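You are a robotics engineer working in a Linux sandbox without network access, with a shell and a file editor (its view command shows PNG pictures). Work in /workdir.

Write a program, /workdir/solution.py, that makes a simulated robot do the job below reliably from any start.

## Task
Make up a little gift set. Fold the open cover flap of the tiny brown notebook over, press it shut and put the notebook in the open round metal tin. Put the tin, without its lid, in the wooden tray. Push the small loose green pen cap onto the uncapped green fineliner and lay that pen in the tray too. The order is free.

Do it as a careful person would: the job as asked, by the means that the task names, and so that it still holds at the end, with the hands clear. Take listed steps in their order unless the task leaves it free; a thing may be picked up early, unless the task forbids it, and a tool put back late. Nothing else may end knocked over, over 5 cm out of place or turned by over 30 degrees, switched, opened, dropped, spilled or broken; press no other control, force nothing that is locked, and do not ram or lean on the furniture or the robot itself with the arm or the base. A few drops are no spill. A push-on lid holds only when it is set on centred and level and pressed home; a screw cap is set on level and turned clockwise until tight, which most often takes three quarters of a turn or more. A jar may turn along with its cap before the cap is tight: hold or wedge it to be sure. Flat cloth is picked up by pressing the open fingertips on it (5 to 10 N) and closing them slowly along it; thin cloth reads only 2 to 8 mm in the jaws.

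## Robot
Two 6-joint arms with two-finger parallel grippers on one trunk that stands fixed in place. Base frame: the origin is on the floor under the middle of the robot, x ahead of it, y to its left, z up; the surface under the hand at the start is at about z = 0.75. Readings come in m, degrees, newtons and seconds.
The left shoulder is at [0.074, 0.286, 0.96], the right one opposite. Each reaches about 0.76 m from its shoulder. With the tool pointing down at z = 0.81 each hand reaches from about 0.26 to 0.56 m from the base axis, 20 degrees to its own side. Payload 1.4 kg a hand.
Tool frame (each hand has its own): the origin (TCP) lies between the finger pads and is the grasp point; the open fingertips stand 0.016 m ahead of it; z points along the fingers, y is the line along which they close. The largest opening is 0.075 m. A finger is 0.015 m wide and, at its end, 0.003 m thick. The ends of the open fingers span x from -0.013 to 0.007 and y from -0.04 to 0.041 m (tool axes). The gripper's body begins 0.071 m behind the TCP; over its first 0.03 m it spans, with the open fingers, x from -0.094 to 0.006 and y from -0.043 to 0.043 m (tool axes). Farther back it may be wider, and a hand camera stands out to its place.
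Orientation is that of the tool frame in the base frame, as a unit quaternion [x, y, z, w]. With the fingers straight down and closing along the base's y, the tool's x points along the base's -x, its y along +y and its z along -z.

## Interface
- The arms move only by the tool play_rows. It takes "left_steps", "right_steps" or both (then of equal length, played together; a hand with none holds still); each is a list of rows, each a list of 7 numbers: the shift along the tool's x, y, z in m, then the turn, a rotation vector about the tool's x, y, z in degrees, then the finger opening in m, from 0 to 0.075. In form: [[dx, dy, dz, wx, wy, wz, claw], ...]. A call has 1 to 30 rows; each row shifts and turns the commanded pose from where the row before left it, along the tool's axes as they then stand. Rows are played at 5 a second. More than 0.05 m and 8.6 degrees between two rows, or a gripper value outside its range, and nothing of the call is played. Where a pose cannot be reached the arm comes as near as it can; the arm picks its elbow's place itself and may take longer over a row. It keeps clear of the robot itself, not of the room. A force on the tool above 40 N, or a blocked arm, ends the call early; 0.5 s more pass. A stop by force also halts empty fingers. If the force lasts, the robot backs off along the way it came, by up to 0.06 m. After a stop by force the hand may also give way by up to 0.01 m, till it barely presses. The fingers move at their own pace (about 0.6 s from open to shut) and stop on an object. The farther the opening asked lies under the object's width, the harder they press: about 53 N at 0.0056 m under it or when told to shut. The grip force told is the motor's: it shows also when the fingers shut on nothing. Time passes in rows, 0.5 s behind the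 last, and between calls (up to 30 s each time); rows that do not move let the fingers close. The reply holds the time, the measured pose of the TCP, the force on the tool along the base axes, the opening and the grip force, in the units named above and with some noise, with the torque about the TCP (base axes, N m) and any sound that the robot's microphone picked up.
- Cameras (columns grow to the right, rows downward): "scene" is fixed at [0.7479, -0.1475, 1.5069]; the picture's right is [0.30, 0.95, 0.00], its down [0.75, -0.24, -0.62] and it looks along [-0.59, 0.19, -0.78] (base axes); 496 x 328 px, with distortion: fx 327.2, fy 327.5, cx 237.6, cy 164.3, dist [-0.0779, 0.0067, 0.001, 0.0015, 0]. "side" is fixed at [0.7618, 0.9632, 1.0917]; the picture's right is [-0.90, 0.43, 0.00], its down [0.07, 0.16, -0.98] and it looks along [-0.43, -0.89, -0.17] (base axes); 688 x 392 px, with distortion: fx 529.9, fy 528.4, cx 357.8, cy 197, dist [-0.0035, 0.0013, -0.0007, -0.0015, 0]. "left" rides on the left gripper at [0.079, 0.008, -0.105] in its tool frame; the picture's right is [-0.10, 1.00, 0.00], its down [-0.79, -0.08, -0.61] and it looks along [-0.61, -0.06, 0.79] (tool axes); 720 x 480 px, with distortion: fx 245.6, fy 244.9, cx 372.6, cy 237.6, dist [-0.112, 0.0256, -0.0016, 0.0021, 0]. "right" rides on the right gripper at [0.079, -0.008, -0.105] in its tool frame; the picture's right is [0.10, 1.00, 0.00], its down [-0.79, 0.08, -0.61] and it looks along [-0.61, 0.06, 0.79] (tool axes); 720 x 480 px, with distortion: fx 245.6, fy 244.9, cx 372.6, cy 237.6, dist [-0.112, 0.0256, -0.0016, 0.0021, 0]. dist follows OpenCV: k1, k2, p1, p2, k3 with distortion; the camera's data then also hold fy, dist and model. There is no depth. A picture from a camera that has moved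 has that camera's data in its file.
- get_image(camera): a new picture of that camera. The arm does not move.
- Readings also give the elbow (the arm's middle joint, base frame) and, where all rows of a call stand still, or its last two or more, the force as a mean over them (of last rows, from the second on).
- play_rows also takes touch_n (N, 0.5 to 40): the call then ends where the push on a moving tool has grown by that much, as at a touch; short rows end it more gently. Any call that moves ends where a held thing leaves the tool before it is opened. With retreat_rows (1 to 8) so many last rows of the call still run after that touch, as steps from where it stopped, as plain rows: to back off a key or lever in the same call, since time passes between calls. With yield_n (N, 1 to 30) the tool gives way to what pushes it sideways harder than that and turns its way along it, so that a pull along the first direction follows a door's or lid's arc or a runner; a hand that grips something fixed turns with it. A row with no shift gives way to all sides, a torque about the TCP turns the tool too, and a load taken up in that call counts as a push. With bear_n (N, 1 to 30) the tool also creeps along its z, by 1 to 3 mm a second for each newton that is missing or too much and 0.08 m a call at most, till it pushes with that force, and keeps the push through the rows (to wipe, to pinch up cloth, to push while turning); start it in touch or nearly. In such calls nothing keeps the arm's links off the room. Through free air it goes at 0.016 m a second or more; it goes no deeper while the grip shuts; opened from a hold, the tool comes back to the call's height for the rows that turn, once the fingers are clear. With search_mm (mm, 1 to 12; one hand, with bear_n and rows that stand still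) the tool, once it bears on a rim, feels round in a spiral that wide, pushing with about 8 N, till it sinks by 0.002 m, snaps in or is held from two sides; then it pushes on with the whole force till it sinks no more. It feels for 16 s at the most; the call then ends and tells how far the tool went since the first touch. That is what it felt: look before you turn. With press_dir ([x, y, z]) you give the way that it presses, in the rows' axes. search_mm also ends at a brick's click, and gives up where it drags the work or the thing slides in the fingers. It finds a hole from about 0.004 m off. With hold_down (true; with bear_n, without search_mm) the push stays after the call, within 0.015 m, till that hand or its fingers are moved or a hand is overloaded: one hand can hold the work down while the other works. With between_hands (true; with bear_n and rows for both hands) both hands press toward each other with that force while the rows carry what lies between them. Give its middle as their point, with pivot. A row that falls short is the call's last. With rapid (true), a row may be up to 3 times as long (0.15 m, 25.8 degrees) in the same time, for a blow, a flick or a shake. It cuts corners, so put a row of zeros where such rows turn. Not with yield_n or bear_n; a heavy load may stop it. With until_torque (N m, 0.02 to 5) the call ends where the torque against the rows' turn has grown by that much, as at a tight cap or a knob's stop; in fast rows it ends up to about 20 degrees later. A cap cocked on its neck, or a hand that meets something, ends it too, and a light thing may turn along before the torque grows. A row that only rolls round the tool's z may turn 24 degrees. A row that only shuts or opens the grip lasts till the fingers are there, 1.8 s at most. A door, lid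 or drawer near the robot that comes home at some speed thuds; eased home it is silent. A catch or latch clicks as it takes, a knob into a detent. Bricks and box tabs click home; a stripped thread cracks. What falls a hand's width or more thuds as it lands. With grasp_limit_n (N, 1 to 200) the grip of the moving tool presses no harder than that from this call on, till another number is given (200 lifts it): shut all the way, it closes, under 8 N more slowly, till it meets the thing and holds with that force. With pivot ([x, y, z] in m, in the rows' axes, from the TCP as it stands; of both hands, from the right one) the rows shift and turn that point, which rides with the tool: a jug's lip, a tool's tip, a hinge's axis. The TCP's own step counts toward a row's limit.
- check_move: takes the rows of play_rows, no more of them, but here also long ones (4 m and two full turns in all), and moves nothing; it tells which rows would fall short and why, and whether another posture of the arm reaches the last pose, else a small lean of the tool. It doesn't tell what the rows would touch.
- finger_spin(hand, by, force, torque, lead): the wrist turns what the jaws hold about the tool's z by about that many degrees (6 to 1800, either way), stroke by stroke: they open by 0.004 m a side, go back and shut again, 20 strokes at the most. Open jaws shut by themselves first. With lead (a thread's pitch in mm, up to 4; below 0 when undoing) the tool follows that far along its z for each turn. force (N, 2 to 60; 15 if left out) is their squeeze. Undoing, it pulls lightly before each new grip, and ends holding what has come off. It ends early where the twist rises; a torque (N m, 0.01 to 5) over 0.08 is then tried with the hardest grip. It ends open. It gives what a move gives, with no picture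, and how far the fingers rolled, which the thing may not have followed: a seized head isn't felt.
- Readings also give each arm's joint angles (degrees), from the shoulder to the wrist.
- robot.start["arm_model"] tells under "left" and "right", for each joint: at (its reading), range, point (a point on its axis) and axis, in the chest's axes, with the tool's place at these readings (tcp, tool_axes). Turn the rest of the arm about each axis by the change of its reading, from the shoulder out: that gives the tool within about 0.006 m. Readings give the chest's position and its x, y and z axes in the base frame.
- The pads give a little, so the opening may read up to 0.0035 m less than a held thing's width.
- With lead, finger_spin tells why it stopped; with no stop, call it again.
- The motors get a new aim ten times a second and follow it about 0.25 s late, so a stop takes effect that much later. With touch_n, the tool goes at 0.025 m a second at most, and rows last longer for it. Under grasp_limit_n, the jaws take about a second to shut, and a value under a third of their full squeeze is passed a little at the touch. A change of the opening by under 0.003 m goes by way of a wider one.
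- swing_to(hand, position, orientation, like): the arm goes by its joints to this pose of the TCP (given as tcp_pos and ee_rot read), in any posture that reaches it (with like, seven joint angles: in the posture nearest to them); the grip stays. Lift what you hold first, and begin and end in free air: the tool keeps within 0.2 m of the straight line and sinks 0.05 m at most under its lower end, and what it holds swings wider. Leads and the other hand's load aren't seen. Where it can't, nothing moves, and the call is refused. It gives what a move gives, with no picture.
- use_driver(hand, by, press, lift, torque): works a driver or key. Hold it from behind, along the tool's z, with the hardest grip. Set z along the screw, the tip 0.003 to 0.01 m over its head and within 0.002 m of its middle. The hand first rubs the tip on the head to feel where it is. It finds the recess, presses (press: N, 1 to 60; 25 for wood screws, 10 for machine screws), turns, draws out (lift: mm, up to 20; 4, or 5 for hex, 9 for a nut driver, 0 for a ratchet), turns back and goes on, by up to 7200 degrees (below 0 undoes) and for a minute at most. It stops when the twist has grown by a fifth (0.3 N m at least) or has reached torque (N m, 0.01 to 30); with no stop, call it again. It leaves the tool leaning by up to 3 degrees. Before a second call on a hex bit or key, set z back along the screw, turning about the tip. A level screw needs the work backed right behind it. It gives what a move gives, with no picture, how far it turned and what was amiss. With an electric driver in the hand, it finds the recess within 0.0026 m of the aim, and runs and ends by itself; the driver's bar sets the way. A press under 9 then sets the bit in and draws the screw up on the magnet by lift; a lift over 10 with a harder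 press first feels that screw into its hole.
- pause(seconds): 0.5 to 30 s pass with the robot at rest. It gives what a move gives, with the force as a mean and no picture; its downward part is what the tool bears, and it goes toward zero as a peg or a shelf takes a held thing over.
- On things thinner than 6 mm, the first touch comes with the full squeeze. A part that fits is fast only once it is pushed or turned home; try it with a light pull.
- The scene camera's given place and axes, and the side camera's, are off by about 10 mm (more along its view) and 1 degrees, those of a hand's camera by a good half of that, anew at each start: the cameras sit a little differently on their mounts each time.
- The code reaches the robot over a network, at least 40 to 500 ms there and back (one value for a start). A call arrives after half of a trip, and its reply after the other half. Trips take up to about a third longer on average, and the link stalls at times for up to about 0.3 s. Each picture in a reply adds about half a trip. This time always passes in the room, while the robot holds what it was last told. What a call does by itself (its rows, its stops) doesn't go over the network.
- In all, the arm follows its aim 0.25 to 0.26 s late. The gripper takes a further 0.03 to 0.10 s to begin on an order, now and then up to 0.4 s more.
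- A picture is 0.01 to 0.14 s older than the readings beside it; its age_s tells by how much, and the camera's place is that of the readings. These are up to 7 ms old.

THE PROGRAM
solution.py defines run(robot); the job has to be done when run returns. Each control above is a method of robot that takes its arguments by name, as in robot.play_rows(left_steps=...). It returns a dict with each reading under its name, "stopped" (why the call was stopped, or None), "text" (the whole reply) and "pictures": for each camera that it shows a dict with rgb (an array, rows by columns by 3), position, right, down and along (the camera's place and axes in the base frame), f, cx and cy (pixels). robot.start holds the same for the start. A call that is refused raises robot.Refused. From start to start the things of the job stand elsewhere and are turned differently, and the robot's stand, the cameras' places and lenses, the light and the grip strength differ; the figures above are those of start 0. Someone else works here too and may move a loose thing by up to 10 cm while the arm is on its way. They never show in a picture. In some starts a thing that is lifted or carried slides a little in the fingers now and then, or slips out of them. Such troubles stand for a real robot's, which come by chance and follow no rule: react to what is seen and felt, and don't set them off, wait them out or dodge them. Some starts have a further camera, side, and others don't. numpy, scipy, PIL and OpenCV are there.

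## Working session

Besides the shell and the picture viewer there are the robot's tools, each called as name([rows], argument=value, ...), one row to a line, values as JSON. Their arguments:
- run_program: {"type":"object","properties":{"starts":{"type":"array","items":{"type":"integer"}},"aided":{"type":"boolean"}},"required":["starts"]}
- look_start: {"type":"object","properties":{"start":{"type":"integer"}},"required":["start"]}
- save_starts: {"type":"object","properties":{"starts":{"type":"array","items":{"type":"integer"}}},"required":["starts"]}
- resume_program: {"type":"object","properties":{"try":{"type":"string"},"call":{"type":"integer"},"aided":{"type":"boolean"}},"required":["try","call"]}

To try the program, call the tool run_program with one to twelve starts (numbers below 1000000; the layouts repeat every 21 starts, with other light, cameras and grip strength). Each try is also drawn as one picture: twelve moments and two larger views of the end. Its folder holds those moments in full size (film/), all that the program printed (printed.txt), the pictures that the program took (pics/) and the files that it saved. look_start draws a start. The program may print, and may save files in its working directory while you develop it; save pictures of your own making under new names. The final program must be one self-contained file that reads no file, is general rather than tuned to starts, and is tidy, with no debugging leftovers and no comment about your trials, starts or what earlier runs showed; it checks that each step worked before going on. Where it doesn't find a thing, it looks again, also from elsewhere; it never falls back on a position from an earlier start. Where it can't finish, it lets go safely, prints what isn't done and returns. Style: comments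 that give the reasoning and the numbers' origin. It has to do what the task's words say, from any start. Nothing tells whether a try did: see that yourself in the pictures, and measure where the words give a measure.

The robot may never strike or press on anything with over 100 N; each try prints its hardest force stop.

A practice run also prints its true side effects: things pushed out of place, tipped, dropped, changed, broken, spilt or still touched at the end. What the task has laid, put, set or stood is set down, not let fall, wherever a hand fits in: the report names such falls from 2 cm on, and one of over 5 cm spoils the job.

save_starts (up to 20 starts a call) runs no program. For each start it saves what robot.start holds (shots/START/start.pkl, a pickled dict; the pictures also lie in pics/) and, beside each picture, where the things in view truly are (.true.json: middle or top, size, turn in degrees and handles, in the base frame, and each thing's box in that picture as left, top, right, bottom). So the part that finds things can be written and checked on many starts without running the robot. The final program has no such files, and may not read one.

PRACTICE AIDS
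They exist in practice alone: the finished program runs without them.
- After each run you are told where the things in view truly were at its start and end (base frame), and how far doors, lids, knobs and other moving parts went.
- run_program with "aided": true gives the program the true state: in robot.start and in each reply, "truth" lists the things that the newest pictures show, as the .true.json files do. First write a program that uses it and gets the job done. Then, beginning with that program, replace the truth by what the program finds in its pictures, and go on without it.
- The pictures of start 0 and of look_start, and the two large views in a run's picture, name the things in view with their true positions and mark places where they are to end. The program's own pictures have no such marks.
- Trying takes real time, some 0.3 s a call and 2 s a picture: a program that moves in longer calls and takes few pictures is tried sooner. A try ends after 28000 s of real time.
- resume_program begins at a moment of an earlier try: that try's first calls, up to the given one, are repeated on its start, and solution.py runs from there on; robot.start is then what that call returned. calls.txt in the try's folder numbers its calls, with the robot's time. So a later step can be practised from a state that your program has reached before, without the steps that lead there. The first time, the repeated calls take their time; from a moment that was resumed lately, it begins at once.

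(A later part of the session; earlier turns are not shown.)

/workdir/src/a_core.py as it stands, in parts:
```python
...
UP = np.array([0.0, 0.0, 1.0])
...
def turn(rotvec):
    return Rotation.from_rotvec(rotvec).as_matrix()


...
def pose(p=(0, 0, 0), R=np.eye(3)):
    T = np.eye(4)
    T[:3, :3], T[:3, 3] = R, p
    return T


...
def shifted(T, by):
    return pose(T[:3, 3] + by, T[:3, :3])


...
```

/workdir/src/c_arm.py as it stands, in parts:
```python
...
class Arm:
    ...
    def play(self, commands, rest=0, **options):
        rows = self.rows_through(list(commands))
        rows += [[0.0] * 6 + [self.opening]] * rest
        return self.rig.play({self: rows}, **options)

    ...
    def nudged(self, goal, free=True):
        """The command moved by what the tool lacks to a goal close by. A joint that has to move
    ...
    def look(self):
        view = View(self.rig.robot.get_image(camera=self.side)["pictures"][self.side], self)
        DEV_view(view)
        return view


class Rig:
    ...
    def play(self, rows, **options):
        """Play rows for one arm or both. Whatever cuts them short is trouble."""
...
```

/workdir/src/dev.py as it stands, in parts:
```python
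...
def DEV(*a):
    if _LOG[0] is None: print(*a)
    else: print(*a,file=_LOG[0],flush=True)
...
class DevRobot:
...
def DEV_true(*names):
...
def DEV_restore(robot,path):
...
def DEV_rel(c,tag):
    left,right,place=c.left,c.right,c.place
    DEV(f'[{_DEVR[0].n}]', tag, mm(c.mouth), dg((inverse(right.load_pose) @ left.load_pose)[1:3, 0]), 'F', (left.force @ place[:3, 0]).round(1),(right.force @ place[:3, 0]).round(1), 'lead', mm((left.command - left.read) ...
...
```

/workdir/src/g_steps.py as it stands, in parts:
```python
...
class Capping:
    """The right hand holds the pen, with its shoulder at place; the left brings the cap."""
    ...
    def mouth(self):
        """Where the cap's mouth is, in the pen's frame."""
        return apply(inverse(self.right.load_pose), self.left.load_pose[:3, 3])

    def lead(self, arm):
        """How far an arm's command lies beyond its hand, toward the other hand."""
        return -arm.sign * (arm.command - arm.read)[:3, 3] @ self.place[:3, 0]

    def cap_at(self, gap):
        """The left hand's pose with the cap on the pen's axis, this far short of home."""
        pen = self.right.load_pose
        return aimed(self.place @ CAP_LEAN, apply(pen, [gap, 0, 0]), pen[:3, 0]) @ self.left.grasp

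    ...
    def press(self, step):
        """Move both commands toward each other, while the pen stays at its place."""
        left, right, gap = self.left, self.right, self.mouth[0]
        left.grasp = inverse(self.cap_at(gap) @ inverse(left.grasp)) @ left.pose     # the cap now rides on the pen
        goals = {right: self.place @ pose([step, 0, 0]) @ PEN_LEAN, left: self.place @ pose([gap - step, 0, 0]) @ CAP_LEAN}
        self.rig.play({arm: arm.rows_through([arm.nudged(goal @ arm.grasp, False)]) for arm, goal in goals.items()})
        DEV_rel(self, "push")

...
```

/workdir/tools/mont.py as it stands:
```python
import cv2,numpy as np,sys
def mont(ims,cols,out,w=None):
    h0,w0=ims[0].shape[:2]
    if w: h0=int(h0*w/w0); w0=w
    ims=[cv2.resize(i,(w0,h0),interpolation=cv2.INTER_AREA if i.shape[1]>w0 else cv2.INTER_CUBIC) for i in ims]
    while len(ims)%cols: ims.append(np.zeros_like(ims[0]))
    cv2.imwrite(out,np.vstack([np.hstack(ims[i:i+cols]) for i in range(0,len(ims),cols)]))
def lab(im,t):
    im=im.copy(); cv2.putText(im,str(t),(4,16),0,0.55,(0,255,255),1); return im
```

```bash
cd /workdir && grep -n "CHECK" runs/021_start5/log.txt runs/021_start11/log.txt; awk '/CHECKPOINT lined/{f=1} f' runs/021_start5/log.txt | head -90 | cut -c1-220
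```

```text
runs/021_start5/log.txt:5:CHECKPOINT calib call 43 t 80.1
runs/021_start5/log.txt:50:CHECKPOINT lined call 84 t 162.5
runs/021_start5/log.txt:129:CHECKPOINT trouble160 call 160 t 227.3
runs/021_start5/log.txt:180:CHECKPOINT trouble205 call 205 t 273.2
runs/021_start11/log.txt:5:CHECKPOINT calib call 43 t 87.6
runs/021_start11/log.txt:104:CHECKPOINT lined call 127 t 211.3
runs/021_start11/log.txt:172:CHECKPOINT trouble192 call 192 t 278.0
runs/021_start11/log.txt:247:CHECKPOINT lined call 266 t 375.1
runs/021_start11/log.txt:317:CHECKPOINT trouble333 call 333 t 444.2
CHECKPOINT lined call 84 t 162.5
[85] slide [41.5  1.   1.1] [0.2 0.4] F 1.7 5.3 lead [-2. -2. -2.] [-1. -3. -1.]
[86] slide [40.2  0.9  1.2] [-0.2 -0.1] F 1.4 3.9 lead [-3. -2.  0.] [-1. -3. -1.]
[87] slide [37.6 -0.2 -2.3] [ 0.1 -0.1] F 1.2 4.1 lead [-2.  0.  3.] [-1. -3. -1.]
[88] slide [33.8 -0.3 -3.2] [ 0.2 -0.1] F 0.5 4.2 lead [-0.  2.  6.] [-1. -3. -1.]
[89] slide [31.2  0.9 -2.2] [0.  0.3] F 3.2 4.9 lead [-0.  2.  7.] [-1. -3. -1.]
[90] slide [29.7  1.1 -1.6] [-0.   0.1] F 1.1 3.6 lead [-2.  1.  8.] [-1. -3. -1.]
[91] slide [27.6  0.7  0.2] [0.1 0.2] F 0.9 4.5 lead [-2.  1.  8.] [-1. -3. -1.]
[92] slide [24.7  0.5  2.1] [-0.1 -0.1] F 1.4 3.9 lead [-1. -0.  6.] [-1. -3. -1.]
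[93] slide [21.7  0.1 -0.4] [ 0.  -0.3] F 1.5 3.5 lead [-1.  0.  7.] [-1. -3. -1.]
[94] slide [19.4 -0.4  0.1] [0.1 0. ] F 2.1 4.3 lead [-1.  0.  7.] [-1. -3. -1.]
[95] slide [17.1 -0.3 -0.4] [0.1 0. ] F 1.8 3.8 lead [-1.  1.  7.] [-1. -3. -1.]
[96] slide [16.  -0.  -0.1] [-0. -0.] F 0.7 3.1 lead [-2.  1.  7.] [-1. -3. -1.]
[97] slide [12.8 -0.1  0.5] [-0.   0.1] F 0.7 4.5 lead [-1.  1.  7.] [-1. -3. -1.]
[98] slide [11.6  0.1  0.3] [-0.3 -0.2] F 0.9 3.1 lead [-2.  0.  7.] [-0. -3. -1.]
[99] slide [10.3  0.3  0.4] [-0.3 -0.2] F 1.5 2.9 lead [-3. -0.  7.] [-0. -3. -1.]
[100] slide [8.2 0.3 0.4] [-0.1 -0.1] F 0.7 3.9 lead [-3. -0.  7.] [-0. -3. -1.]
[101] slide [ 4.5 -0.3 -0.1] [0.1 0.1] F -0.3 3.9 lead [-2.  0.  7.] [-0. -3. -1.]
[102] slide [ 4.3 -0.3  0.2] [-0.2  0.1] F 0.8 4.5 lead [-4.  0.  7.] [ 0. -3. -1.]
[103] slide [4.1 0.1 0. ] [-0.5  0.6] F 2.3 2.8 lead [-6.  0.  7.] [ 1. -3. -1.]
[104] slide [ 4.  -0.1  0.3] [-0.6  0.6] F 2.0 3.2 lead [-8.  0.  7.] [ 2. -3. -1.]
[105] slide [ 3.6 -0.2  0.5] [-0.6  0.5] F 0.8 2.7 lead [-9.  0.  7.] [ 2. -3. -1.]
[106] slide [ 3.4 -0.3  0.8] [-0.5  0.4] F 2.6 3.4 lead [-11.   0.   6.] [ 2. -3. -1.]
[107] slide [ 3.2 -0.4  0.9] [-0.5  0.4] F 1.5 2.5 lead [-13.   1.   5.] [ 2. -3. -1.]
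[108] slide [ 3.1 -0.3  0.7] [-0.5  0.3] F 2.4 2.5 lead [-15.   1.   4.] [ 3. -3. -1.]
[109] slide [3.1 0.  0.6] [-0.5  0.3] F 1.9 2.5 lead [-16.   1.   4.] [ 4. -3. -1.]
[110] push [3.1 0.3 0. ] [-0.1  0.7] F 1.5 -4.5 lead [-13.   1.   7.] [14. -3.  1.]
[111] push [ 1.8  0.2 -0.2] [-1.   0.7] F 3.3 -6.4 lead [-15.   2.  12.] [18. -2.  4.]
[112] push [ 2.4 -0.1 -0.4] [-0.4  0.3] F 2.6 -8.2 lead [-19.   3.  14.] [20. -3.  5.]
[113] push [ 1.9 -0.2  0. ] [-0.8  0.4] F 4.6 1.2 lead [-23.   3.  14.] [22. -2.  5.]
[114] push [1.6 0.4 0.1] [-0.7  0.7] F 6.1 -0.4 lead [-26.   2.  14.] [25. -2.  5.]
[115] push [ 1.2 -0.3 -0.2] [-0.7  1.1] F 6.1 -0.3 lead [-30.   2.  14.] [27. -4.  4.]
[116] push [1.  0.2 0.1] [-0.5  0.7] F 6.5 -5.0 lead [-34.   1.  14.] [30. -4.  3.]
[117] push [ 0.7  0.1 -0.7] [-0.5  0.7] F 6.7 -9.5 lead [-36.   1.  13.] [33. -4.  2.]
[118] push [0.4 0.7 0.2] [-0.8  0.9] F 7.6 3.0 lead [-40.  -0.  13.] [36. -6.  1.]
[119] push [ 0.3 -0.1 -0.6] [-0.6  0.8] F 8.4 -11.3 lead [-43.  -0.  12.] [40. -6. -0.]
[120] push [-0.2  0.4 -0.1] [-0.8  0.8] F 8.1 -9.7 lead [-45.  -1.  12.] [43. -7. -2.]
[121] push [-0.6  0.4  0.4] [-0.9  0.9] F 8.6 -0.5 lead [-48.  -2.  12.] [46. -6. -2.]
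[122] push [-0.7  0.5 -0.6] [-0.9  1.1] F 9.5 -8.5 lead [-51.  -2.  13.] [50. -7. -2.]
[123] push [-1.1  0.4 -0.1] [-1.  1.] F 8.5 -10.8 lead [-54.  -2.  14.] [53. -6. -3.]
[124] push [-1.7 -0.3 -0.4] [-0.9  0.8] F 9.9 -5.0 lead [-58.  -1.  14.] [56. -7. -3.]
[125] push [-2.   0.  -0.1] [-0.9  0.6] F 10.3 -7.9 lead [-61.  -1.  15.] [59. -6. -3.]
[126] push [-2.8  0.2 -0.1] [-0.5  0.6] F 10.7 -8.5 lead [-64.  -0.  16.] [61. -6. -3.]
[127] push [-3.4 -0.2 -0.9] [-0.6  0.6] F 12.3 -8.8 lead [-67.   1.  16.] [64. -5. -3.]
[128] push [-3.6 -0.3  0. ] [-0.4  0.8] F 12.0 -12.6 lead [-72.   4.  17.] [66. -3. -2.]
[129] push [-3.7  0.4  0. ] [-0.5  0.8] F 12.6 -15.4 lead [-75.   6.  16.] [69. -1. -3.]
[130] push [-4.2 -0.   0.4] [-0.3  0.5] F 14.1 -9.1 lead [-79.   8.  16.] [71.  0. -4.]
[131] push [-4.3  0.2  0.6] [-0.3  0.8] F 14.5 -15.5 lead [-82.   9.  16.] [75.  1. -3.]
[131] PUSHED  [-4.3  0.2  0.6] [-0.3  0.8] F 14.5 -15.5 lead [-82.   9.  16.] [75.  1. -3.]
   TRUE pen [410 -80 791] y-54.0 t90 f0.784 cap [ 365 -113  792] y-55.0 t81 f0.782
DIST 55.8
[133] eased [ 2.2 -0.2 -0.1] [-0.8  2.1] F 1.4 0.7 lead [-6.  1. -1.] [ 3.  1. -2.]
   TRUE pen [411 -80 791] y-54.0 t90 f0.785 cap [ 365 -113  792] y-55.0 t81 f0.783
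DIST 56.6
[135] push [ 2.9 -0.3  0.1] [0.7 0.1] F 1.0 5.7 lead [-3.  1. -2.] [ 4.  1. -3.]
[136] push [ 4.2 -0.2  0.4] [ 0.7 -0.7] F 0.5 5.0 lead [-2.  1. -3.] [ 2.  1. -2.]
[137] push [5.5 0.5 0.5] [0.1 0.3] F 0.6 1.0 lead [-1.  1. -4.] [ 1.  1. -3.]
[138] push [ 6.   0.2 -0. ] [ 0.2 -0.6] F 0.2 9.0 lead [ 0.  0. -4.] [ 0.  1. -3.]
[139] push [ 6.8  0.1 -0.2] [ 0.1 -0.3] F -1.1 2.8 lead [ 2.  0. -3.] [-1.  0. -2.]
[140] push [7.4 0.3 0. ] [-0.  -0.2] F -0.7 -1.4 lead [ 3.  0. -3.] [-2.  0. -2.]
[141] push [ 7.3 -0.1 -0.1] [ 0.3 -0.2] F -1.0 2.3 lead [ 5. -0. -2.] [-4.  0. -1.]
[142] push [ 7.7 -0.5 -0.1] [ 0.2 -0.4] F -1.6 -0.0 lead [ 7. -0. -2.] [-5.  1. -1.]
[143] push [ 7.8 -0.1  0.2] [ 0.3 -0.3] F -0.9 3.8 lead [ 8. -1. -2.] [-7.  0. -1.]
[144] push [9.  0.3 0.1] [ 0.3 -0.3] F -1.4 1.3 lead [ 9. -1. -2.] [-8.  1. -0.]
[145] push [ 9.7 -0.2 -0.2] [ 0.3 -0.4] F -1.5 -2.4 lead [10. -2. -2.] [-9. -0.  0.]
[146] push [13.3  0.2  0.6] [-0.3 -0.2] F -2.3 1.4 lead [10. -3. -2.] [-10.   0.   1.]
[147] push [27.7 -2.2  1.9] [-0.9  1.2] F -0.5 -1.5 lead [ 3. -3. -2.] [-4. -1.  2.]
[147] PULLED  [27.7 -2.2  1.9] [-0.9  1.2] F -0.5 -1.5 lead [ 3. -3. -2.] [-4. -1.  2.]
[148] eased [27.4 -2.4  3.9] [-0.9  1.3] F -0.5 -3.2 lead [-0. -0.  0.] [-1. -0.  2.]
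[151 218.5] nudge right p [391.4 -97.7 785.1] err [-3.2 -1.2 -2.4] [-0.4  0.7 -0.1] lag [-3.4 -0.6 -5.1] F [-3.1 -1.4 -1.4] w 8.3 56.7
[152 219.3] nudge right p [392.1 -97.7 785.6] err [-2.5 -1.2 -2. ] [-0.2  0.4  0.3] lag [-5.  -2.3 -6.5] F [-0.3 -0.6 -1.9] w 8.3 57.5
[153 220.1] nudge right p [395.2 -95.9 786.8] err [ 0.6  0.6 -0.8] [-0.  -0.3  0. ] lag [-3.5 -2.1 -6.7] F [ 5.3  2.2 -2.2] w 8.3 57.0
[155 222.8] nudge left p [ 320.5 -155.8  784. ] err [ 0.1 -1.5 -0.6] [ 0.  -0.1  0. ] lag [-1.2  0.1 -3.8] F [-1.1 -1.5 -1.1] w 9.3 56.6
   fit[157] left pen [ 364.4 -119.6  792.4] yaw -142.0 tilt [ -2.1 -29.8] par 0.0 sc 0.83 0.24
   fit[157] right pen [ 365.2 -124.2  795.3] yaw -142.9 tilt [  3.6 -29.8] par 0.0 sc 0.95 0.83
   fit[157] left cap [ 332.5 -142.2  791.8] yaw -144.4 tilt [-0.1  8.1] par 0.0 sc 0.67 0.78
   fit[157] right cap [ 331.  -143.6  792.7] yaw -136.2 tilt [-6.9 46.9] par 0.0 sc 0.9 0.37
[158] eased [36.2  1.8 -0.9] [ 0.6 -2.5] F 0.1 6.5 lead [-0.  0.  0.] [-3.  1.  2.]
TROUBLE the cap is not to be seen in the left hand
CHECKPOINT trouble160 call 160 t 227.3
[161 228.1] lower left p [ 284.4 -107.   773.3] err [-0.7  1.3 22.7] [ 0.1  0.  -0.1] lag [ 2.  -6.4  5.8] F [ 0.5 -1.4  3.4] w 9.3 57.5
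[162 229.0] lower left p [ 283.7 -104.4  762.7] err [-1.4  3.9 12.2] [ 1.1  0.4 -0.1] lag [0.1 0.9 0.6] F [-0.9  1.   1.2] w 9.3 56.9
[163 229.7] lower left p [ 284.9 -107.3  758.9] err [-0.2  1.   8.4] [0.1 0.1 0.2] lag [ 0.1 -0.9  3.4] F [-1.9  5.2  3.2] w 9.3 57.6
[164 230.5] lower left p [ 285.8 -110.   758.6] err [ 0.7 -1.8  8.1] [-0.4 -0.2  0.2] lag [ 1.2 -3.1  6.2] F [-1.5  7.6  4.4] w 9.3 56.6
[165 231.3] lower left p [ 287.1 -111.   758.7] err [ 2.  -2.7  8.1] [-0.7 -0.4  0.3] lag [ 3.  -5.5  8.6] F [-1.2  2.3  5.9] w 9.3 57.2
[166 232.1] lower left p [ 287.  -111.2  758.6] err [ 1.9 -3.   8. ] [-0.7 -0.5  0.1] lag [ 4.6 -7.9 11. ] F [-1.   2.5  4.5] w 9.3 56.6
[167 232.9] lower left p [ 286.5 -111.5  758.5] err [ 1.4 -3.2  8. ] [-0.8 -0.5 -0.1] lag [  6.4 -10.1  13.3] F [0.2 1.3 4. ] w 9.3 57.3
[168 233.6] lower left p [ 286.4 -111.5  758.4] err [ 1.3 -3.2  7.9] [-0.7 -0.5 -0.2] lag [  7.4 -12.6  15.6] F [-0.7  0.4  5.4] w 9.3 57.0
[171 237.8] lower right p [393.7 -97.  780.9] err [ 1.1  0.  30.1] [ 0.1 -0.4 -0.1] lag [3.1 1.5 6.1] F [-0.2 -0.1  2. ] w 8.3 57.0
[172 238.6] lower right p [393.1 -96.1 778.4] err [ 0.5  0.9 27.6] [ 0.3 -0.3 -0.1] lag [ 2.2  1.6 10.3] F [-2.7 -1.   3.1] w 8.3 57.1
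```

```bash
cd /workdir && sed -n 1,80p src/a_vision.py; cat tools/b.sh tools/fv.py
```

```text
# ---------------------------------------------------------------- the things
# Sizes are in m, measured on close pictures. Each shape is a list of convex lumps of points.

def box(x, y, z, corner=0.0):
    """Corner points of a block with these ranges; its upright edges may be chamfered."""
    flat = [(x[i] + (corner - 2 * corner * i) * k, y[j] + (corner - 2 * corner * j) * (1 - k))
            for i in (0, 1) for j in (0, 1) for k in ((0, 1) if corner else (0,))]
    return np.array([(*point, height) for point in flat for height in z])


def lathe(*profile):
    """Points of a round body along x, from (x, radius) pairs."""
    angles = np.linspace(0, 2 * np.pi, 20, endpoint=False)
    return np.array([(x, r * np.cos(a), r * np.sin(a)) for x, r in profile for a in angles])


# Pen and cap share a frame: its origin is the pen's shoulder, where the cap's mouth comes to sit,
# and x runs toward the nib and the cap's closed end. The cap's clip lies toward z.
PEN_RADIUS, BARREL, NIB = 0.0046, 0.118, 0.023
CAP_RADIUS, CAP_LENGTH, CLIP_OVERHANG = 0.0050, 0.0260, 0.0105
PEN = [lathe((-BARREL, 0.0037), (-BARREL + 0.003, PEN_RADIUS), (0, PEN_RADIUS)),
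       lathe((-0.002, 0.0037), (0.0125, 0.0034), (0.0164, 0.0020))]       # the green parts only
CAP = [lathe((0, CAP_RADIUS), (CAP_LENGTH, CAP_RADIUS)),
       box((-CLIP_OVERHANG, CAP_LENGTH), (-0.0017, 0.0017), (0.0052, 0.0064))]


def capped_shape(gap):
    """The pen with its cap this far short of home."""
    return PEN + [lump + [gap, 0, 0] for lump in CAP]


# The notebook's frame lies on the desk under its middle; x runs along the spine, y away from it.
BOOK_HALF, BOOK_TOP = np.array([0.0243, 0.018]), 0.0068
HINGE = np.array([0, -0.016, 0.004])
CHARM = np.array([0.031, -0.022, 0.003])        # a little metal charm dangles from one end of the spine


def book_shape(angle):
    """The notebook with its cover open by this angle."""
    length, width = np.outer(BOOK_HALF, (-1, 1))
    cover = box(length, width, (BOOK_TOP - 0.001, BOOK_TOP), 0.0015)
    return [box(length, width, (0, 0.001), 0.0015), box((-0.0218, 0.0218), (-0.015, 0.015), (0, 0.0055), 0.001),
            (cover - HINGE) @ turn([angle, 0, 0]).T + HINGE]


TIN_RADIUS, TIN_HEIGHT, TIN_WALL, TIN_FLOOR = 0.039, 0.027, 0.004, 0.004
TRAY_HALF = np.array([0.100, 0.055])
TRAY_HEIGHT, TRAY_WALL, TRAY_FLOOR = 0.018, 0.006, 0.004
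TRAY = [np.vstack([box(*np.outer(TRAY_HALF - inset, (-1, 1)), (0.003 - inset, TRAY_HEIGHT - 0.003 + inset), 0.001)
                   for inset in (0.0003, 0.0027)])]       # its edges are rounded


# ---------------------------------------------------------------- outlines

class Colours:
    """Sorts pixels by colour. Their values are scaled so that the blue mat reads MAT, which takes
    out the light's and the camera's cast and leaves white paper neutral."""

    MAT = np.array([0.68, 1.0, 1.18], np.float32)

    def __init__(self, values):
        red, green, blue = np.moveaxis(values + 0.03, -1, 0)    # the offset calms the grain in the dark
        self.mat = (blue > 1.22 * red) & (blue > 0.98 * green)
        self.green = green > 1.08 * np.maximum(red, blue) + 0.025           # the pen: 0.71, 1, 0.79
        self.wood = (red > 1.1 * green) & (blue < 0.78 * green)             # the tray: 1.36, 1, 0.55
        self.brown = (red > 1.35 * green + 0.02) & (blue < 0.9 * green)     # the cover: 1.9, 1, 0.5
        self.white = (red > 1.2) & (red > 0.85 * green) & (blue > 0.8 * green)
        self.dark = (np.maximum(red, blue) < 0.62) & ~(self.mat | self.green | self.wood | self.brown)
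        self.notebook = self.brown | self.white


def balanced(view):
    """The picture scaled to the mat, and its colours."""
    if view.colours is None:
        rgb = view.rgb.astype(np.float32)
        some = rgb[::4, ::4].reshape(-1, 3)
        blueness = (some[:, 2] + 10) / (some[:, 0] + 10)
        mat = np.median(some[blueness >= min(1.25, np.percentile(blueness, 95))], axis=0)
        view.values = rgb * Colours.MAT / np.maximum(mat, 1)
        view.colours = Colours(cv2.GaussianBlur(view.values, (0, 0), 0.9))
#!/bin/bash
cd /workdir; cat $(ls src/[a-y]_*.py | LC_ALL=C sort) src/dev.py src/$1.py > solution.py; python -c "import ast;ast.parse(open('solution.py').read())"
import sys,glob,os; sys.path.insert(0,'/workdir/tools')
from mont import *
# fv.py run first last [pattern]
d=sorted(glob.glob(f'/workdir/runs/{sys.argv[1]}*'))[0] if not os.path.isdir('/workdir/runs/'+sys.argv[1]) else '/workdir/runs/'+sys.argv[1]
F=[f for f in sorted(glob.glob(d+'/fits/*'+(sys.argv[4] if len(sys.argv)>4 else '')+'*')) if int(sys.argv[2])<=int(os.path.basename(f)[:4])<=int(sys.argv[3])]
if len(F)>20: F=[F[int(i)] for i in np.linspace(0,len(F)-1,20)]
c=min(len(F),4 if len(F)<=12 else 5)
mont([cv2.imread(f) for f in F],c,'/workdir/v/a.png',min(400,1500//c))
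```

```bash
cd /workdir && sed -n 6,50p runs/021_start5/log.txt | grep -v "lower\|nudge" | cut -c1-200; echo; grep -n "DIST\|TRUE\|snap\|pop" runs/014_start7/log.txt | tail -40 | cut -c1-200
```

```text
   fit[45] right tray [551.  -33.9 747.3] yaw 78.2 tilt [0. 0.] par 0.0 sc 0.97 0.93
   spot[45] tray [551.  -33.9 756.3] yaw 78.2 sc 0.97 0.93 moved [-1.  -0.2 -2.7]
   fit[47] right pen [269.5  74.9 754.2] yaw 178.2 tilt [0. 0.] par 0.0 sc 0.92 1.0
   fit[47] right capped pen [269.3  75.  753.8] yaw 178.1 tilt [-0.2 21.7] par 2.8 sc 0.75 0.96
   spot[47] pen [320.2  73.3 754.2] yaw 178.2 sc 0.92 1.00 moved [ 0.9  0.2 -0.4]
   fit[50] left cap [396.6 137.7 754.8] yaw -136.2 tilt [-0.  -2.4] par 0.0 sc 0.89 1.0
   spot[50] cap [391.  132.3 755.5] yaw -136.2 sc 0.89 1.00 moved [ 1.4  0.3 -0.2]
station cost 0.05 [ 365. -120.  790.] -145.0
take pen right cost 0.0 at [-40.    0.   -4.6] pitch -0.0
   fit[53] right pen [268.4  75.5 754.8] yaw 178.3 tilt [0. 0.] par 0.0 sc 0.92 1.0
   spot[53] pen [319.2  74.  754.8] yaw 178.3 sc 0.92 1.00 moved [-1.1  0.6  0.2]
   fit[55] right pen [269.3  75.1 754.9] yaw 178.2 tilt [0. 0.] par 0.0 sc 0.96 1.0
   spot[55] pen [320.1  73.5 754.9] yaw 178.2 sc 0.96 1.00 moved [ 0.9 -0.4  0.3]
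[61 134.7] gripped right p [308.5  72.6 752.5] err [-0.7 -1.3  2.5] [-0.2  0.3 -0.1] lag [0.  1.2 8.9] F [-2.  -1.6  2.9] w 8.3 57.1
   TRUE pen [319  79 786] y-90.0 t90 f0.781
   fit[63] right pen [40.6 -0.3 -4.9] yaw -0.1 tilt [-1.  0.] par 0.0 sc 0.91 0.99
   slid [ 1.3 -0.2  0.6] [ 0.   1.  -0.1] 0.91
   TRUE pen [ 412 -131  789] y-53.0 t92 f0.781
   fit[65] right pen [40.8 -0.1 -5.5] yaw -0.1 tilt [-1.1  0. ] par 0.0 sc 0.91 0.83
   slid [ 0.2  0.2 -0.6] [-0.   0.1 -0. ] 0.91
take cap left cost 0.22 at [17.  0. -5.] pitch -0.0
   fit[67] left cap [395.5 137.3 755.6] yaw -136.3 tilt [ 0.  -1.4] par 0.0 sc 0.9 1.0
   spot[67] cap [389.9 131.9 756.3] yaw -136.3 sc 0.90 1.00 moved [-1.1 -0.3  0.6]
   fit[69] left cap [395.8 138.1 756.9] yaw -135.9 tilt [-0.  -2.6] par 0.0 sc 0.92 1.0
   spot[69] cap [390.3 132.7 757.6] yaw -135.9 sc 0.92 1.00 moved [0.4 0.7 1.9]
[76 153.8] gripped left p [383.6 127.2 753.3] err [0.  0.9 3.3] [ 0.3 -0.1  0.1] lag [ 0.  -2.3  8.3] F [-3.1  1.2  6.3] w 9.3 57.1
   TRUE cap [390 142 792] y-44.0 t91 f0.784
   fit[84] left pen [ 367.5 -116.6  789.8] yaw -144.0 tilt [ -4.  -29.8] par 0.0 sc 0.86 0.23
   fit[84] right pen [ 367.9 -122.1  792. ] yaw -144.4 tilt [  1.1 -29.9] par 0.0 sc 0.94 0.8
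   fit[84] left cap [ 333.  -141.1  788.8] yaw -142.1 tilt [-3.  35.7] par 0.0 sc 0.86 0.78
   fit[84] right cap [ 333.  -143.8  787.1] yaw -145.4 tilt [-0.1 65.1] par 0.0 sc 0.91 0.39
[84] measured [44.4  0.6  0.5] [0.2 2.4] F -1.2 3.6 lead [-1.  0. -3.] [-1. -3. -1.]
CHECKPOINT lined call 84 t 162.5

1:   TRUE fineliner pen {'centre': [0.409, 0.056, 0.794], 'yaw': -46.0, 'tilt': 94, 'foot_top_z': [0.782, 0.805]}
2:   TRUE pen cap {'centre': [0.366, 0.019, 0.791], 'yaw': -46.0, 'tilt': 93, 'foot_top_z': [0.783, 0.798]}
3:DIST 56.8
9:   TRUE fineliner pen {'centre': [0.397, 0.04, 0.794], 'yaw': -47.0, 'tilt': 91, 'foot_top_z': [0.786, 0.802]}
10:   TRUE pen cap {'centre': [0.354, 0.003, 0.794], 'yaw': -47.0, 'tilt': 89, 'foot_top_z': [0.787, 0.801]}
11:DIST 56.7
17:   TRUE fineliner pen {'centre': [0.397, 0.041, 0.794], 'yaw': -47.0, 'tilt': 91, 'foot_top_z': [0.786, 0.802]}
18:   TRUE pen cap {'centre': [0.354, 0.003, 0.793], 'yaw': -47.0, 'tilt': 89, 'foot_top_z': [0.786, 0.8]}
19:DIST 57.4
22:   call 143 play_rows t 143.7 {'heard': 'snap'}
26:   TRUE fineliner pen {'centre': [0.398, 0.041, 0.794], 'yaw': -47.0, 'tilt': 92, 'foot_top_z': [0.786, 0.803]}
27:   TRUE pen cap {'centre': [0.356, 0.004, 0.794], 'yaw': -47.0, 'tilt': 89, 'foot_top_z': [0.787, 0.8]}
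28:DIST 56.0
34:   TRUE fineliner pen {'centre': [0.396, 0.041, 0.792], 'yaw': -48.0, 'tilt': 91, 'foot_top_z': [0.784, 0.801]}
35:   TRUE pen cap {'centre': [0.354, 0.005, 0.792], 'yaw': -47.0, 'tilt': 89, 'foot_top_z': [0.785, 0.799]}
36:DIST 55.3
43:   TRUE fineliner pen {'centre': [0.393, 0.041, 0.792], 'yaw': -49.0, 'tilt': 89, 'foot_top_z': [0.784, 0.8]}
44:   TRUE pen cap {'centre': [0.351, 0.004, 0.794], 'yaw': -46.0, 'tilt': 90, 'foot_top_z': [0.787, 0.801]}
45:DIST 56.0
52:   TRUE fineliner pen {'centre': [0.394, 0.041, 0.793], 'yaw': -48.0, 'tilt': 89, 'foot_top_z': [0.786, 0.801]}
53:   TRUE pen cap {'centre': [0.352, 0.004, 0.795], 'yaw': -46.0, 'tilt': 90, 'foot_top_z': [0.788, 0.801]}
54:DIST 56.0
61:   TRUE fineliner pen {'centre': [0.395, 0.041, 0.794], 'yaw': -48.0, 'tilt': 89, 'foot_top_z': [0.786, 0.801]}
62:   TRUE pen cap {'centre': [0.353, 0.004, 0.795], 'yaw': -46.0, 'tilt': 90, 'foot_top_z': [0.788, 0.801]}
63:DIST 56.0
70:   TRUE fineliner pen {'centre': [0.395, 0.041, 0.794], 'yaw': -48.0, 'tilt': 89, 'foot_top_z': [0.786, 0.801]}
71:   TRUE pen cap {'centre': [0.353, 0.004, 0.795], 'yaw': -46.0, 'tilt': 90, 'foot_top_z': [0.789, 0.802]}
72:DIST 56.0
79:   TRUE fineliner pen {'centre': [0.397, 0.042, 0.794], 'yaw': -48.0, 'tilt': 89, 'foot_top_z': [0.787, 0.801]}
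80:   TRUE pen cap {'centre': [0.355, 0.004, 0.795], 'yaw': -46.0, 'tilt': 90, 'foot_top_z': [0.789, 0.802]}
81:DIST 56.6
86:   call 185 play_rows t 174.4 {'heard': 'pop'}
90:   TRUE fineliner pen {'centre': [0.415, 0.051, 0.799], 'yaw': -47.0, 'tilt': 92, 'foot_top_z': [0.79, 0.808]}
91:   TRUE pen cap {'centre': [0.332, -0.007, 0.789], 'yaw': -46.0, 'tilt': 89, 'foot_top_z': [0.782, 0.796]}
92:DIST 101.7
```

```bash
cd /workdir && cat > src/e13.py <<'EOF'
def run(robot):
    robot=DevRobot(robot); rig,desk=DEV_restore(robot,'/workdir/runs/021_start5/ck_lined.pkl')
    c=Capping(rig,pose([0.365,-0.12,0.79],turn(UP*np.radians(-145))))
    def tr():
        c.right.look(); DEV_true('fineliner pen','pen cap')
    try:
        tr()
        for _ in range(30):
            gap = c.mouth[0]
            if gap < 0.003 or c.lead(c.left) > 0.015: break
            c.left.play([c.left.nudged(c.cap_at(gap - 0.003), gap > 0.015)])
            DEV_rel(c, "slide")
            if gap<0.022: tr()
        k=0
        while c.lead(c.left)+c.lead(c.right)<0.11 and 'snap' not in rig.sounds:
            c.press(0.004); k+=1
            if k%2: tr()
        c.left.look()
        for d in [1]*6+[-1]*14:
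            c.left.play([shifted(c.left.command,0.002*d*c.left.pose[:3,2])]); DEV_rel(c,f'sweep{d}'); tr()
    except Exception: DEV(traceback.format_exc())
EOF
tools/b.sh e13
```

```text
(no output)
```

resume_program(try="021_start5", call=84, aided=true)

```text
start 5: the program ran to its end; ended at 216 s after 105 calls; force stops 0; side effects: fineliner green is still touched; fineliner green/cap is still touched; picture: runs/022_start5/film.png
truly, at the start (base frame, m): tiny notebook cover middle [0.42, -0.163, 0.764], turned to 131.4 degrees (shut 0.0, open 180.0); tiny notebook middle [0.42, -0.134, 0.753], turned -90.0 degrees; round tin middle [0.387, -0.011, 0.764], turned -135.0 degrees; wooden display tray middle [0.559, -0.02, 0.759], turned 80.0 degrees; fineliner pen middle [0.319, 0.08, 0.755], turned -90.0 degrees; pen cap middle [0.391, 0.141, 0.756], turned -45.0 degrees; eighth tiny notebook leaf middle [0.42, -0.134, 0.756], turned to 0.0 degrees (shut 0.0, open 180.0); tiny notebook charm middle [0.451, -0.156, 0.755], turned to 0.0 degrees (shut -70.0, open 70.0); thirteenth tiny sketchbook leaf middle [0.605, -0.41, 0.769], turned to 111.0 degrees (shut 0.0, open 180.0); tiny sketchbook cover middle [0.605, -0.415, 0.766], turned to 126.2 degrees (shut 0.0, open 180.0); twelfth tiny sketchbook leaf middle [0.605, -0.387, 0.759], turned to 6.8 degrees (shut 0.0, open 180.0); tiny sketchbook middle [0.605, -0.386, 0.753], turned -89.0 degrees; art brush middle [0.68, 0.15, 0.755], turned -90.0 degrees; cobalt gel pen middle [0.629, -0.457, 0.757], turned 151.0 degrees; gel pen middle [0.632, -0.495, 0.757], turned 138.0 degrees; drawing card middle [0.565, -0.7, 0.75], turned -86.0 degrees
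truly, at the end (base frame, m): tiny notebook cover middle [0.42, -0.163, 0.764], turned to 131.4 degrees (shut 0.0, open 180.0); tiny notebook middle [0.42, -0.134, 0.753], turned -90.0 degrees; round tin middle [0.392, -0.061, 0.764], turned -167.0 degrees; wooden display tray middle [0.559, -0.02, 0.759], turned 80.0 degrees; fineliner pen middle [0.405, -0.075, 0.795], turned -54.0 degrees; pen cap middle [0.359, -0.107, 0.795], turned -55.0 degrees; eighth tiny notebook leaf middle [0.42, -0.134, 0.756], turned to 0.0 degrees (shut 0.0, open 180.0); fifth tiny notebook leaf middle [0.42, -0.134, 0.754], turned to 0.0 degrees (shut 0.0, open 180.0); tiny notebook charm middle [0.451, -0.156, 0.755], turned to 0.0 degrees (shut -70.0, open 70.0); pen cap middle [0.625, -0.256, 0.756], turned -123.0 degrees; pen cap middle [0.628, -0.275, 0.756], turned -134.0 degrees; fineliner pen middle [0.634, -0.297, 0.755], turned 45.0 degrees; pen cap middle [0.633, -0.316, 0.756], turned -150.0 degrees; paint dish middle [0.715, 0.0, 0.757], turned -90.0 degrees; fineliner pen middle [0.672, -0.287, 0.755], turned -123.0 degrees; art brush middle [0.68, 0.15, 0.755], turned -90.0 degrees
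truly, parts that move: tiny notebook cover turns from 0 (shut) to 180 (open) degrees: 131.4 at the start, 131.4 to 131.4 on the way, 131.4 at the end; eighth tiny notebook leaf turns from 0 (shut) to 180 (open) degrees: 0 at the start, 0 to 0 on the way, 0 at the end; tiny notebook charm turns from -70 (shut) to 70 (open) degrees: 0 at the start, 0 to 0 on the way, 0 at the end; thirteenth tiny sketchbook leaf turns from 0 (shut) to 180 (open) degrees: 111 at the start, 111 to 111 on the way, 111 at the end; tiny sketchbook cover turns from 0 (shut) to 180 (open) degrees: 126.2 at the start, 126.2 to 126.2 on the way, 126.2 at the end; twelfth tiny sketchbook leaf turns from 0 (shut) to 180 (open) degrees: 6.8 at the start, 6.8 to 6.8 on the way, 6.8 at the end; fifth tiny notebook leaf turns from 0 (shut) to 180 (open) degrees: 0 at the start, 0 to 0 on the way, 0 at the end
```

```bash
cd /workdir && cat runs/022*/log.txt | cut -c1-170
```

```text
   TRUE pen [413 -82 788] y-53.0 t92 f0.78 cap [ 335 -140  786] y-53.0 t91 f0.779
[86] slide [41.9  0.7  1.3] [0.3 0.5] F 0.3 4.2 lead [-2. -2. -2.] [-1. -3. -1.]
[87] slide [40.8  1.2  1.7] [-0.2 -0.1] F 0.7 4.5 lead [-2. -2. -0.] [-1. -3. -1.]
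[88] slide [38.2 -0.7 -2.5] [ 0.  -0.1] F 1.4 4.8 lead [-2.  0.  2.] [-1. -3. -1.]
[89] slide [34.4  0.1 -2.1] [ 0.2 -0.2] F 0.8 4.8 lead [-1.  1.  4.] [-1. -3. -1.]
[90] slide [31.8  0.9 -2.4] [-0.1 -0.1] F 1.7 4.4 lead [-0.  1.  6.] [-1. -3. -1.]
[91] slide [30.5  0.5 -1.8] [-0.2 -0.1] F 0.8 4.2 lead [-2.  2.  8.] [-1. -3. -1.]
[92] slide [27.4 -0.  -0.4] [-0.   0.1] F 2.7 5.0 lead [-1.  2.  8.] [-1. -3. -1.]
[93] slide [25.4  0.1 -0.3] [0.1 0.1] F 1.7 3.3 lead [-1.  2.  8.] [-1. -3. -1.]
[94] slide [22.6  0.9  0.8] [ 0.1 -0.3] F 1.3 5.0 lead [-1.  1.  8.] [-1. -3. -1.]
[95] slide [20.4  0.6  0.9] [0.1 0. ] F 1.7 4.5 lead [-1.  0.  7.] [-1. -3. -1.]
[96] slide [17.8 -1.1 -0.2] [0.1 0.2] F 0.5 4.4 lead [-1.  2.  7.] [-1. -3. -1.]
   TRUE pen [413 -82 788] y-53.0 t92 f0.78 cap [ 356 -122  786] y-54.0 t93 f0.779
[98] slide [15.9 -0.2  0.2] [-0.2 -0.1] F -0.5 3.5 lead [-1.  2.  2.] [-1. -3. -1.]
   TRUE pen [413 -82 788] y-53.0 t92 f0.78 cap [ 358 -122  786] y-54.0 t93 f0.779
[100] slide [12.9 -0.   0.4] [-0. -0.] F 0.4 3.5 lead [-1.  2.  0.] [-1. -3. -1.]
   TRUE pen [413 -82 788] y-53.0 t92 f0.78 cap [ 360 -120  787] y-54.0 t93 f0.779
[102] slide [11.2  0.1  0.3] [-0. -0.] F 0.7 4.1 lead [-1.  1.  0.] [-1. -3. -1.]
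   TRUE pen [413 -82 788] y-53.0 t92 f0.78 cap [ 362 -119  787] y-54.0 t93 f0.779
[104] slide [10.5  0.3  0.3] [-0.3 -0.1] F 0.5 4.7 lead [-2.  1.  0.] [-0. -3. -1.]
   TRUE pen [414 -82 788] y-53.0 t92 f0.779 cap [ 363 -119  786] y-54.0 t93 f0.779
[106] slide [8.9 0.  0.4] [-0.4  0.4] F 1.0 3.3 lead [-3.  1.  1.] [ 0. -4. -1.]
   TRUE pen [415 -81 788] y-53.0 t92 f0.779 cap [ 365 -118  786] y-54.0 t93 f0.779
[108] slide [ 7.9 -0.1  0.3] [-0.1  0.3] F 1.2 3.3 lead [-4.  1.  0.] [ 1. -4. -1.]
   TRUE pen [415 -81 788] y-53.0 t92 f0.779 cap [ 366 -117  786] y-54.0 t93 f0.779
[110] slide [4.3 0.2 0.5] [-0.   0.2] F 0.7 3.8 lead [-3.  0. -0.] [ 1. -4. -1.]
   TRUE pen [415 -81 788] y-53.0 t92 f0.779 cap [ 369 -115  786] y-54.0 t93 f0.779
[112] slide [4.3 0.5 0.3] [-0.1  0.3] F 1.3 3.1 lead [-5.  0.  0.] [ 1. -3. -1.]
   TRUE pen [415 -81 788] y-53.0 t92 f0.779 cap [ 369 -115  786] y-54.0 t93 f0.779
[114] slide [4.1 0.4 0.6] [-0.5  0.2] F 1.3 2.8 lead [-6. -0.  0.] [ 2. -4. -1.]
   TRUE pen [416 -81 787] y-53.0 t92 f0.778 cap [ 370 -115  786] y-54.0 t93 f0.778
[116] slide [3.8 0.4 0.6] [-0.7  0.3] F 1.4 3.4 lead [-8. -1. -0.] [ 2. -4. -1.]
   TRUE pen [416 -81 787] y-53.0 t92 f0.778 cap [ 370 -114  786] y-55.0 t93 f0.778
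[118] slide [ 3.7  0.6 -0. ] [-0.6  0.4] F 1.6 2.9 lead [-10.  -2.   1.] [ 3. -4. -1.]
   TRUE pen [417 -80 787] y-52.0 t93 f0.777 cap [ 371 -114  785] y-54.0 t93 f0.778
[120] slide [3.5 0.6 0.3] [-0.4  0.3] F 2.4 3.8 lead [-11.  -2.   1.] [ 4. -4. -1.]
   TRUE pen [418 -80 787] y-52.0 t93 f0.777 cap [ 371 -113  785] y-54.0 t93 f0.778
[122] slide [3.2 0.3 0.3] [-0.6  0.3] F 1.9 3.4 lead [-13.  -2.   0.] [ 4. -4. -1.]
   TRUE pen [418 -79 787] y-52.0 t93 f0.777 cap [ 371 -113  785] y-54.0 t93 f0.778
[124] slide [2.9 0.3 0.3] [-0.6  0.2] F 2.1 3.9 lead [-15.  -2.   0.] [ 4. -4. -1.]
   TRUE pen [418 -79 787] y-52.0 t93 f0.777 cap [ 372 -113  785] y-54.0 t93 f0.778
[126] push [ 2.9 -0.2 -0.7] [-0.3  0.4] F 1.5 -3.8 lead [-11.  -2.   5.] [14. -4.  2.]
   TRUE pen [417 -79 787] y-52.0 t93 f0.777 cap [ 371 -113  785] y-54.0 t93 f0.778
[128] push [2.1 0.1 0.2] [-0.6  0.7] F 2.8 -8.5 lead [-15.  -1.   8.] [17. -4.  5.]
[129] push [2.7 0.3 0.4] [-0.8  0.5] F 4.8 -8.3 lead [-18.  -1.  10.] [20. -4.  6.]
   TRUE pen [408 -84 788] y-53.0 t91 f0.78 cap [ 362 -117  788] y-55.0 t90 f0.781
[131] push [ 2.2 -0.2 -0.5] [-0.5  0.5] F 4.6 -8.3 lead [-23.   1.  10.] [21. -3.  6.]
[132] push [2.1 0.2 0.2] [-1.  1.] F 4.5 -9.1 lead [-26.   1.  11.] [25. -3.  6.]
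   TRUE pen [410 -84 790] y-52.0 t92 f0.782 cap [ 363 -117  790] y-56.0 t88 f0.782
[134] push [ 1.1 -0.2  0.1] [-0.5  0.7] F 5.7 2.7 lead [-28.   0.  11.] [27. -3.  6.]
[135] push [ 1.2 -0.2 -0.8] [-0.4  0.9] F 5.9 -5.2 lead [-31.  -1.   9.] [32. -6.  3.]
   TRUE pen [412 -85 793] y-53.0 t92 f0.785 cap [ 366 -118  793] y-56.0 t87 f0.785
[137] push [0.8 1.  0.3] [-1.1  1. ] F 7.0 -7.6 lead [-35.  -3.   9.] [34. -7.  2.]
[138] push [ 0.1 -0.2 -0.1] [-0.4  0.3] F 7.8 -2.6 lead [-38.  -3.   9.] [36. -7.  1.]
   TRUE pen [410 -85 792] y-53.0 t92 f0.783 cap [ 364 -118  791] y-56.0 t86 f0.784
[140] push [ 0.2  0.7 -0.4] [-0.9  1.1] F 7.6 -6.7 lead [-42.  -4.   9.] [39. -7.  0.]
[141] push [-0.4 -0.8 -0.3] [-0.7  1.1] F 8.2 -4.1 lead [-44.  -3.   9.] [43. -7. -1.]
   TRUE pen [411 -84 792] y-53.0 t92 f0.783 cap [ 365 -116  791] y-56.0 t86 f0.783
[143] push [-0.5  1.2 -0.2] [-1.1  0.9] F 8.4 -4.8 lead [-47.  -4.   9.] [46. -6. -1.]
[144] push [-1.3 -0.  -0.2] [-0.7  0.8] F 9.6 -3.0 lead [-50.  -3.  10.] [50. -6. -2.]
   TRUE pen [411 -83 792] y-53.0 t92 f0.783 cap [ 365 -116  791] y-55.0 t85 f0.783
[146] push [-1.3  0.8 -0.5] [-0.8  0.6] F 9.6 -6.9 lead [-52.  -3.  11.] [53. -6. -2.]
[147] push [-1.4  0.2 -0.3] [-0.7  0.7] F 9.5 -7.2 lead [-56.  -2.  12.] [56. -5. -2.]
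   TRUE pen [410 -83 791] y-53.0 t92 f0.783 cap [ 364 -115  791] y-55.0 t85 f0.782
[150] sweep1 [-1.6  0.1 -0.3] [-0.6  0.7] F 10.2 -7.9 lead [-55.  -1.  10.] [56. -5. -2.]
   TRUE pen [410 -83 791] y-53.0 t92 f0.783 cap [ 364 -115  791] y-55.0 t85 f0.782
[152] sweep1 [-1.5  0.1 -0.5] [-0.6  0.8] F 9.9 -7.8 lead [-55.  -0.   8.] [56. -5. -2.]
   TRUE pen [410 -83 791] y-53.0 t92 f0.783 cap [ 364 -115  791] y-55.0 t85 f0.782
[154] sweep1 [-1.2 -0.2 -0.3] [-0.7  0.9] F 9.5 -7.7 lead [-55.   1.   6.] [56. -5. -2.]
   TRUE pen [410 -82 791] y-53.0 t92 f0.783 cap [ 364 -115  791] y-55.0 t85 f0.782
[156] sweep1 [-1.1 -0.1 -0.5] [-0.6  0.8] F 9.3 -7.3 lead [-54.   2.   5.] [56. -5. -2.]
   TRUE pen [410 -83 791] y-53.0 t91 f0.783 cap [ 364 -115  791] y-55.0 t85 f0.782
[158] sweep1 [-1.1  0.1 -0.3] [-0.6  0.8] F 8.7 -7.2 lead [-54.   2.   3.] [56. -6. -2.]
   TRUE pen [410 -83 791] y-53.0 t91 f0.783 cap [ 364 -116  790] y-55.0 t85 f0.782
[160] sweep1 [-1.   0.3 -0.6] [-0.7  0.8] F 9.3 -6.2 lead [-54.   1.   3.] [56. -7. -0.]
   TRUE pen [411 -84 790] y-53.0 t91 f0.782 cap [ 365 -117  790] y-55.0 t85 f0.781
[162] sweep-1 [-1.1  0.1 -0.3] [-0.7  0.8] F 8.1 -7.8 lead [-54.   0.   4.] [56. -7. -0.]
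   TRUE pen [411 -84 790] y-53.0 t91 f0.782 cap [ 365 -117  790] y-55.0 t85 f0.781
[164] sweep-1 [-1.2  0.1 -0.2] [-0.7  0.8] F 9.2 -7.4 lead [-54.  -0.   6.] [56. -7. -0.]
   TRUE pen [411 -84 790] y-53.0 t91 f0.782 cap [ 365 -117  790] y-55.0 t85 f0.781
[166] sweep-1 [-1.3  0.1 -0.1] [-0.7  0.8] F 9.5 -7.2 lead [-55.  -2.   8.] [56. -7. -0.]
   TRUE pen [411 -84 790] y-53.0 t91 f0.782 cap [ 365 -117  790] y-55.0 t85 f0.781
[168] sweep-1 [-1.4 -0.  -0.1] [-0.7  0.8] F 8.9 -7.8 lead [-55.  -2.   9.] [56. -7. -0.]
   TRUE pen [411 -84 790] y-53.0 t91 f0.782 cap [ 365 -117  789] y-55.0 t85 f0.781
[170] sweep-1 [-1.6 -0.6  0.1] [-0.7  0.8] F 9.0 -6.7 lead [-55.  -3.  10.] [56. -7. -0.]
   TRUE pen [411 -84 790] y-53.0 t91 f0.782 cap [ 365 -117  790] y-55.0 t85 f0.781
[172] sweep-1 [-1.7 -0.   0.2] [-0.7  0.9] F 9.9 -8.3 lead [-56.  -3.  12.] [56. -6. -1.]
   TRUE pen [411 -83 790] y-53.0 t91 f0.782 cap [ 365 -116  790] y-55.0 t85 f0.782
[174] sweep-1 [-1.7 -0.1 -0. ] [-0.9  1.1] F 9.7 -12.3 lead [-56.  -3.  13.] [57. -6. -2.]
   TRUE pen [410 -82 791] y-53.0 t92 f0.782 cap [ 364 -115  790] y-55.0 t85 f0.782
[176] sweep-1 [-2.  -0.9 -0. ] [-0.9  1.1] F 10.1 -9.4 lead [-56.  -2.  14.] [57. -4. -2.]
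   TRUE pen [410 -81 791] y-53.0 t92 f0.783 cap [ 364 -114  791] y-55.0 t85 f0.783
[178] sweep-1 [-1.9 -1.1 -0.2] [-0.7  1.3] F 9.4 -7.8 lead [-57.  -2.  15.] [57. -4. -2.]
   TRUE pen [409 -80 792] y-53.0 t92 f0.783 cap [ 363 -113  791] y-55.0 t85 f0.783
[180] sweep-1 [-1.9 -1.4 -0.1] [-0.7  1.2] F 10.6 -9.7 lead [-57.  -1.  16.] [57. -2. -3.]
   TRUE pen [408 -79 792] y-53.0 t91 f0.784 cap [ 362 -111  792] y-55.0 t85 f0.784
[182] sweep-1 [-2.3 -1.4 -0.4] [-0.5  1.1] F 9.9 -9.2 lead [-58.  -1.  17.] [56. -1. -4.]
   TRUE pen [407 -78 793] y-53.0 t91 f0.785 cap [ 361 -110  793] y-55.0 t85 f0.785
[184] sweep-1 [-2.4 -1.6 -0.4] [-0.7  1.2] F 8.7 -8.6 lead [-58.  -1.  19.] [56. -0. -4.]
   TRUE pen [407 -77 793] y-53.0 t91 f0.785 cap [ 361 -109  793] y-55.0 t85 f0.785
[186] sweep-1 [-3.  -2.5 -0.2] [-0.6  1.3] F 9.8 -9.9 lead [-58.  -0.  19.] [56.  1. -5.]
   TRUE pen [406 -77 794] y-53.0 t91 f0.786 cap [ 360 -108  794] y-55.0 t85 f0.786
[188] sweep-1 [-2.6 -2.4 -0.3] [-0.6  1.3] F 9.9 -9.2 lead [-59.   1.  20.] [56.  2. -5.]
   TRUE pen [405 -75 795] y-54.0 t91 f0.787 cap [ 359 -107  795] y-55.0 t85 f0.787
```

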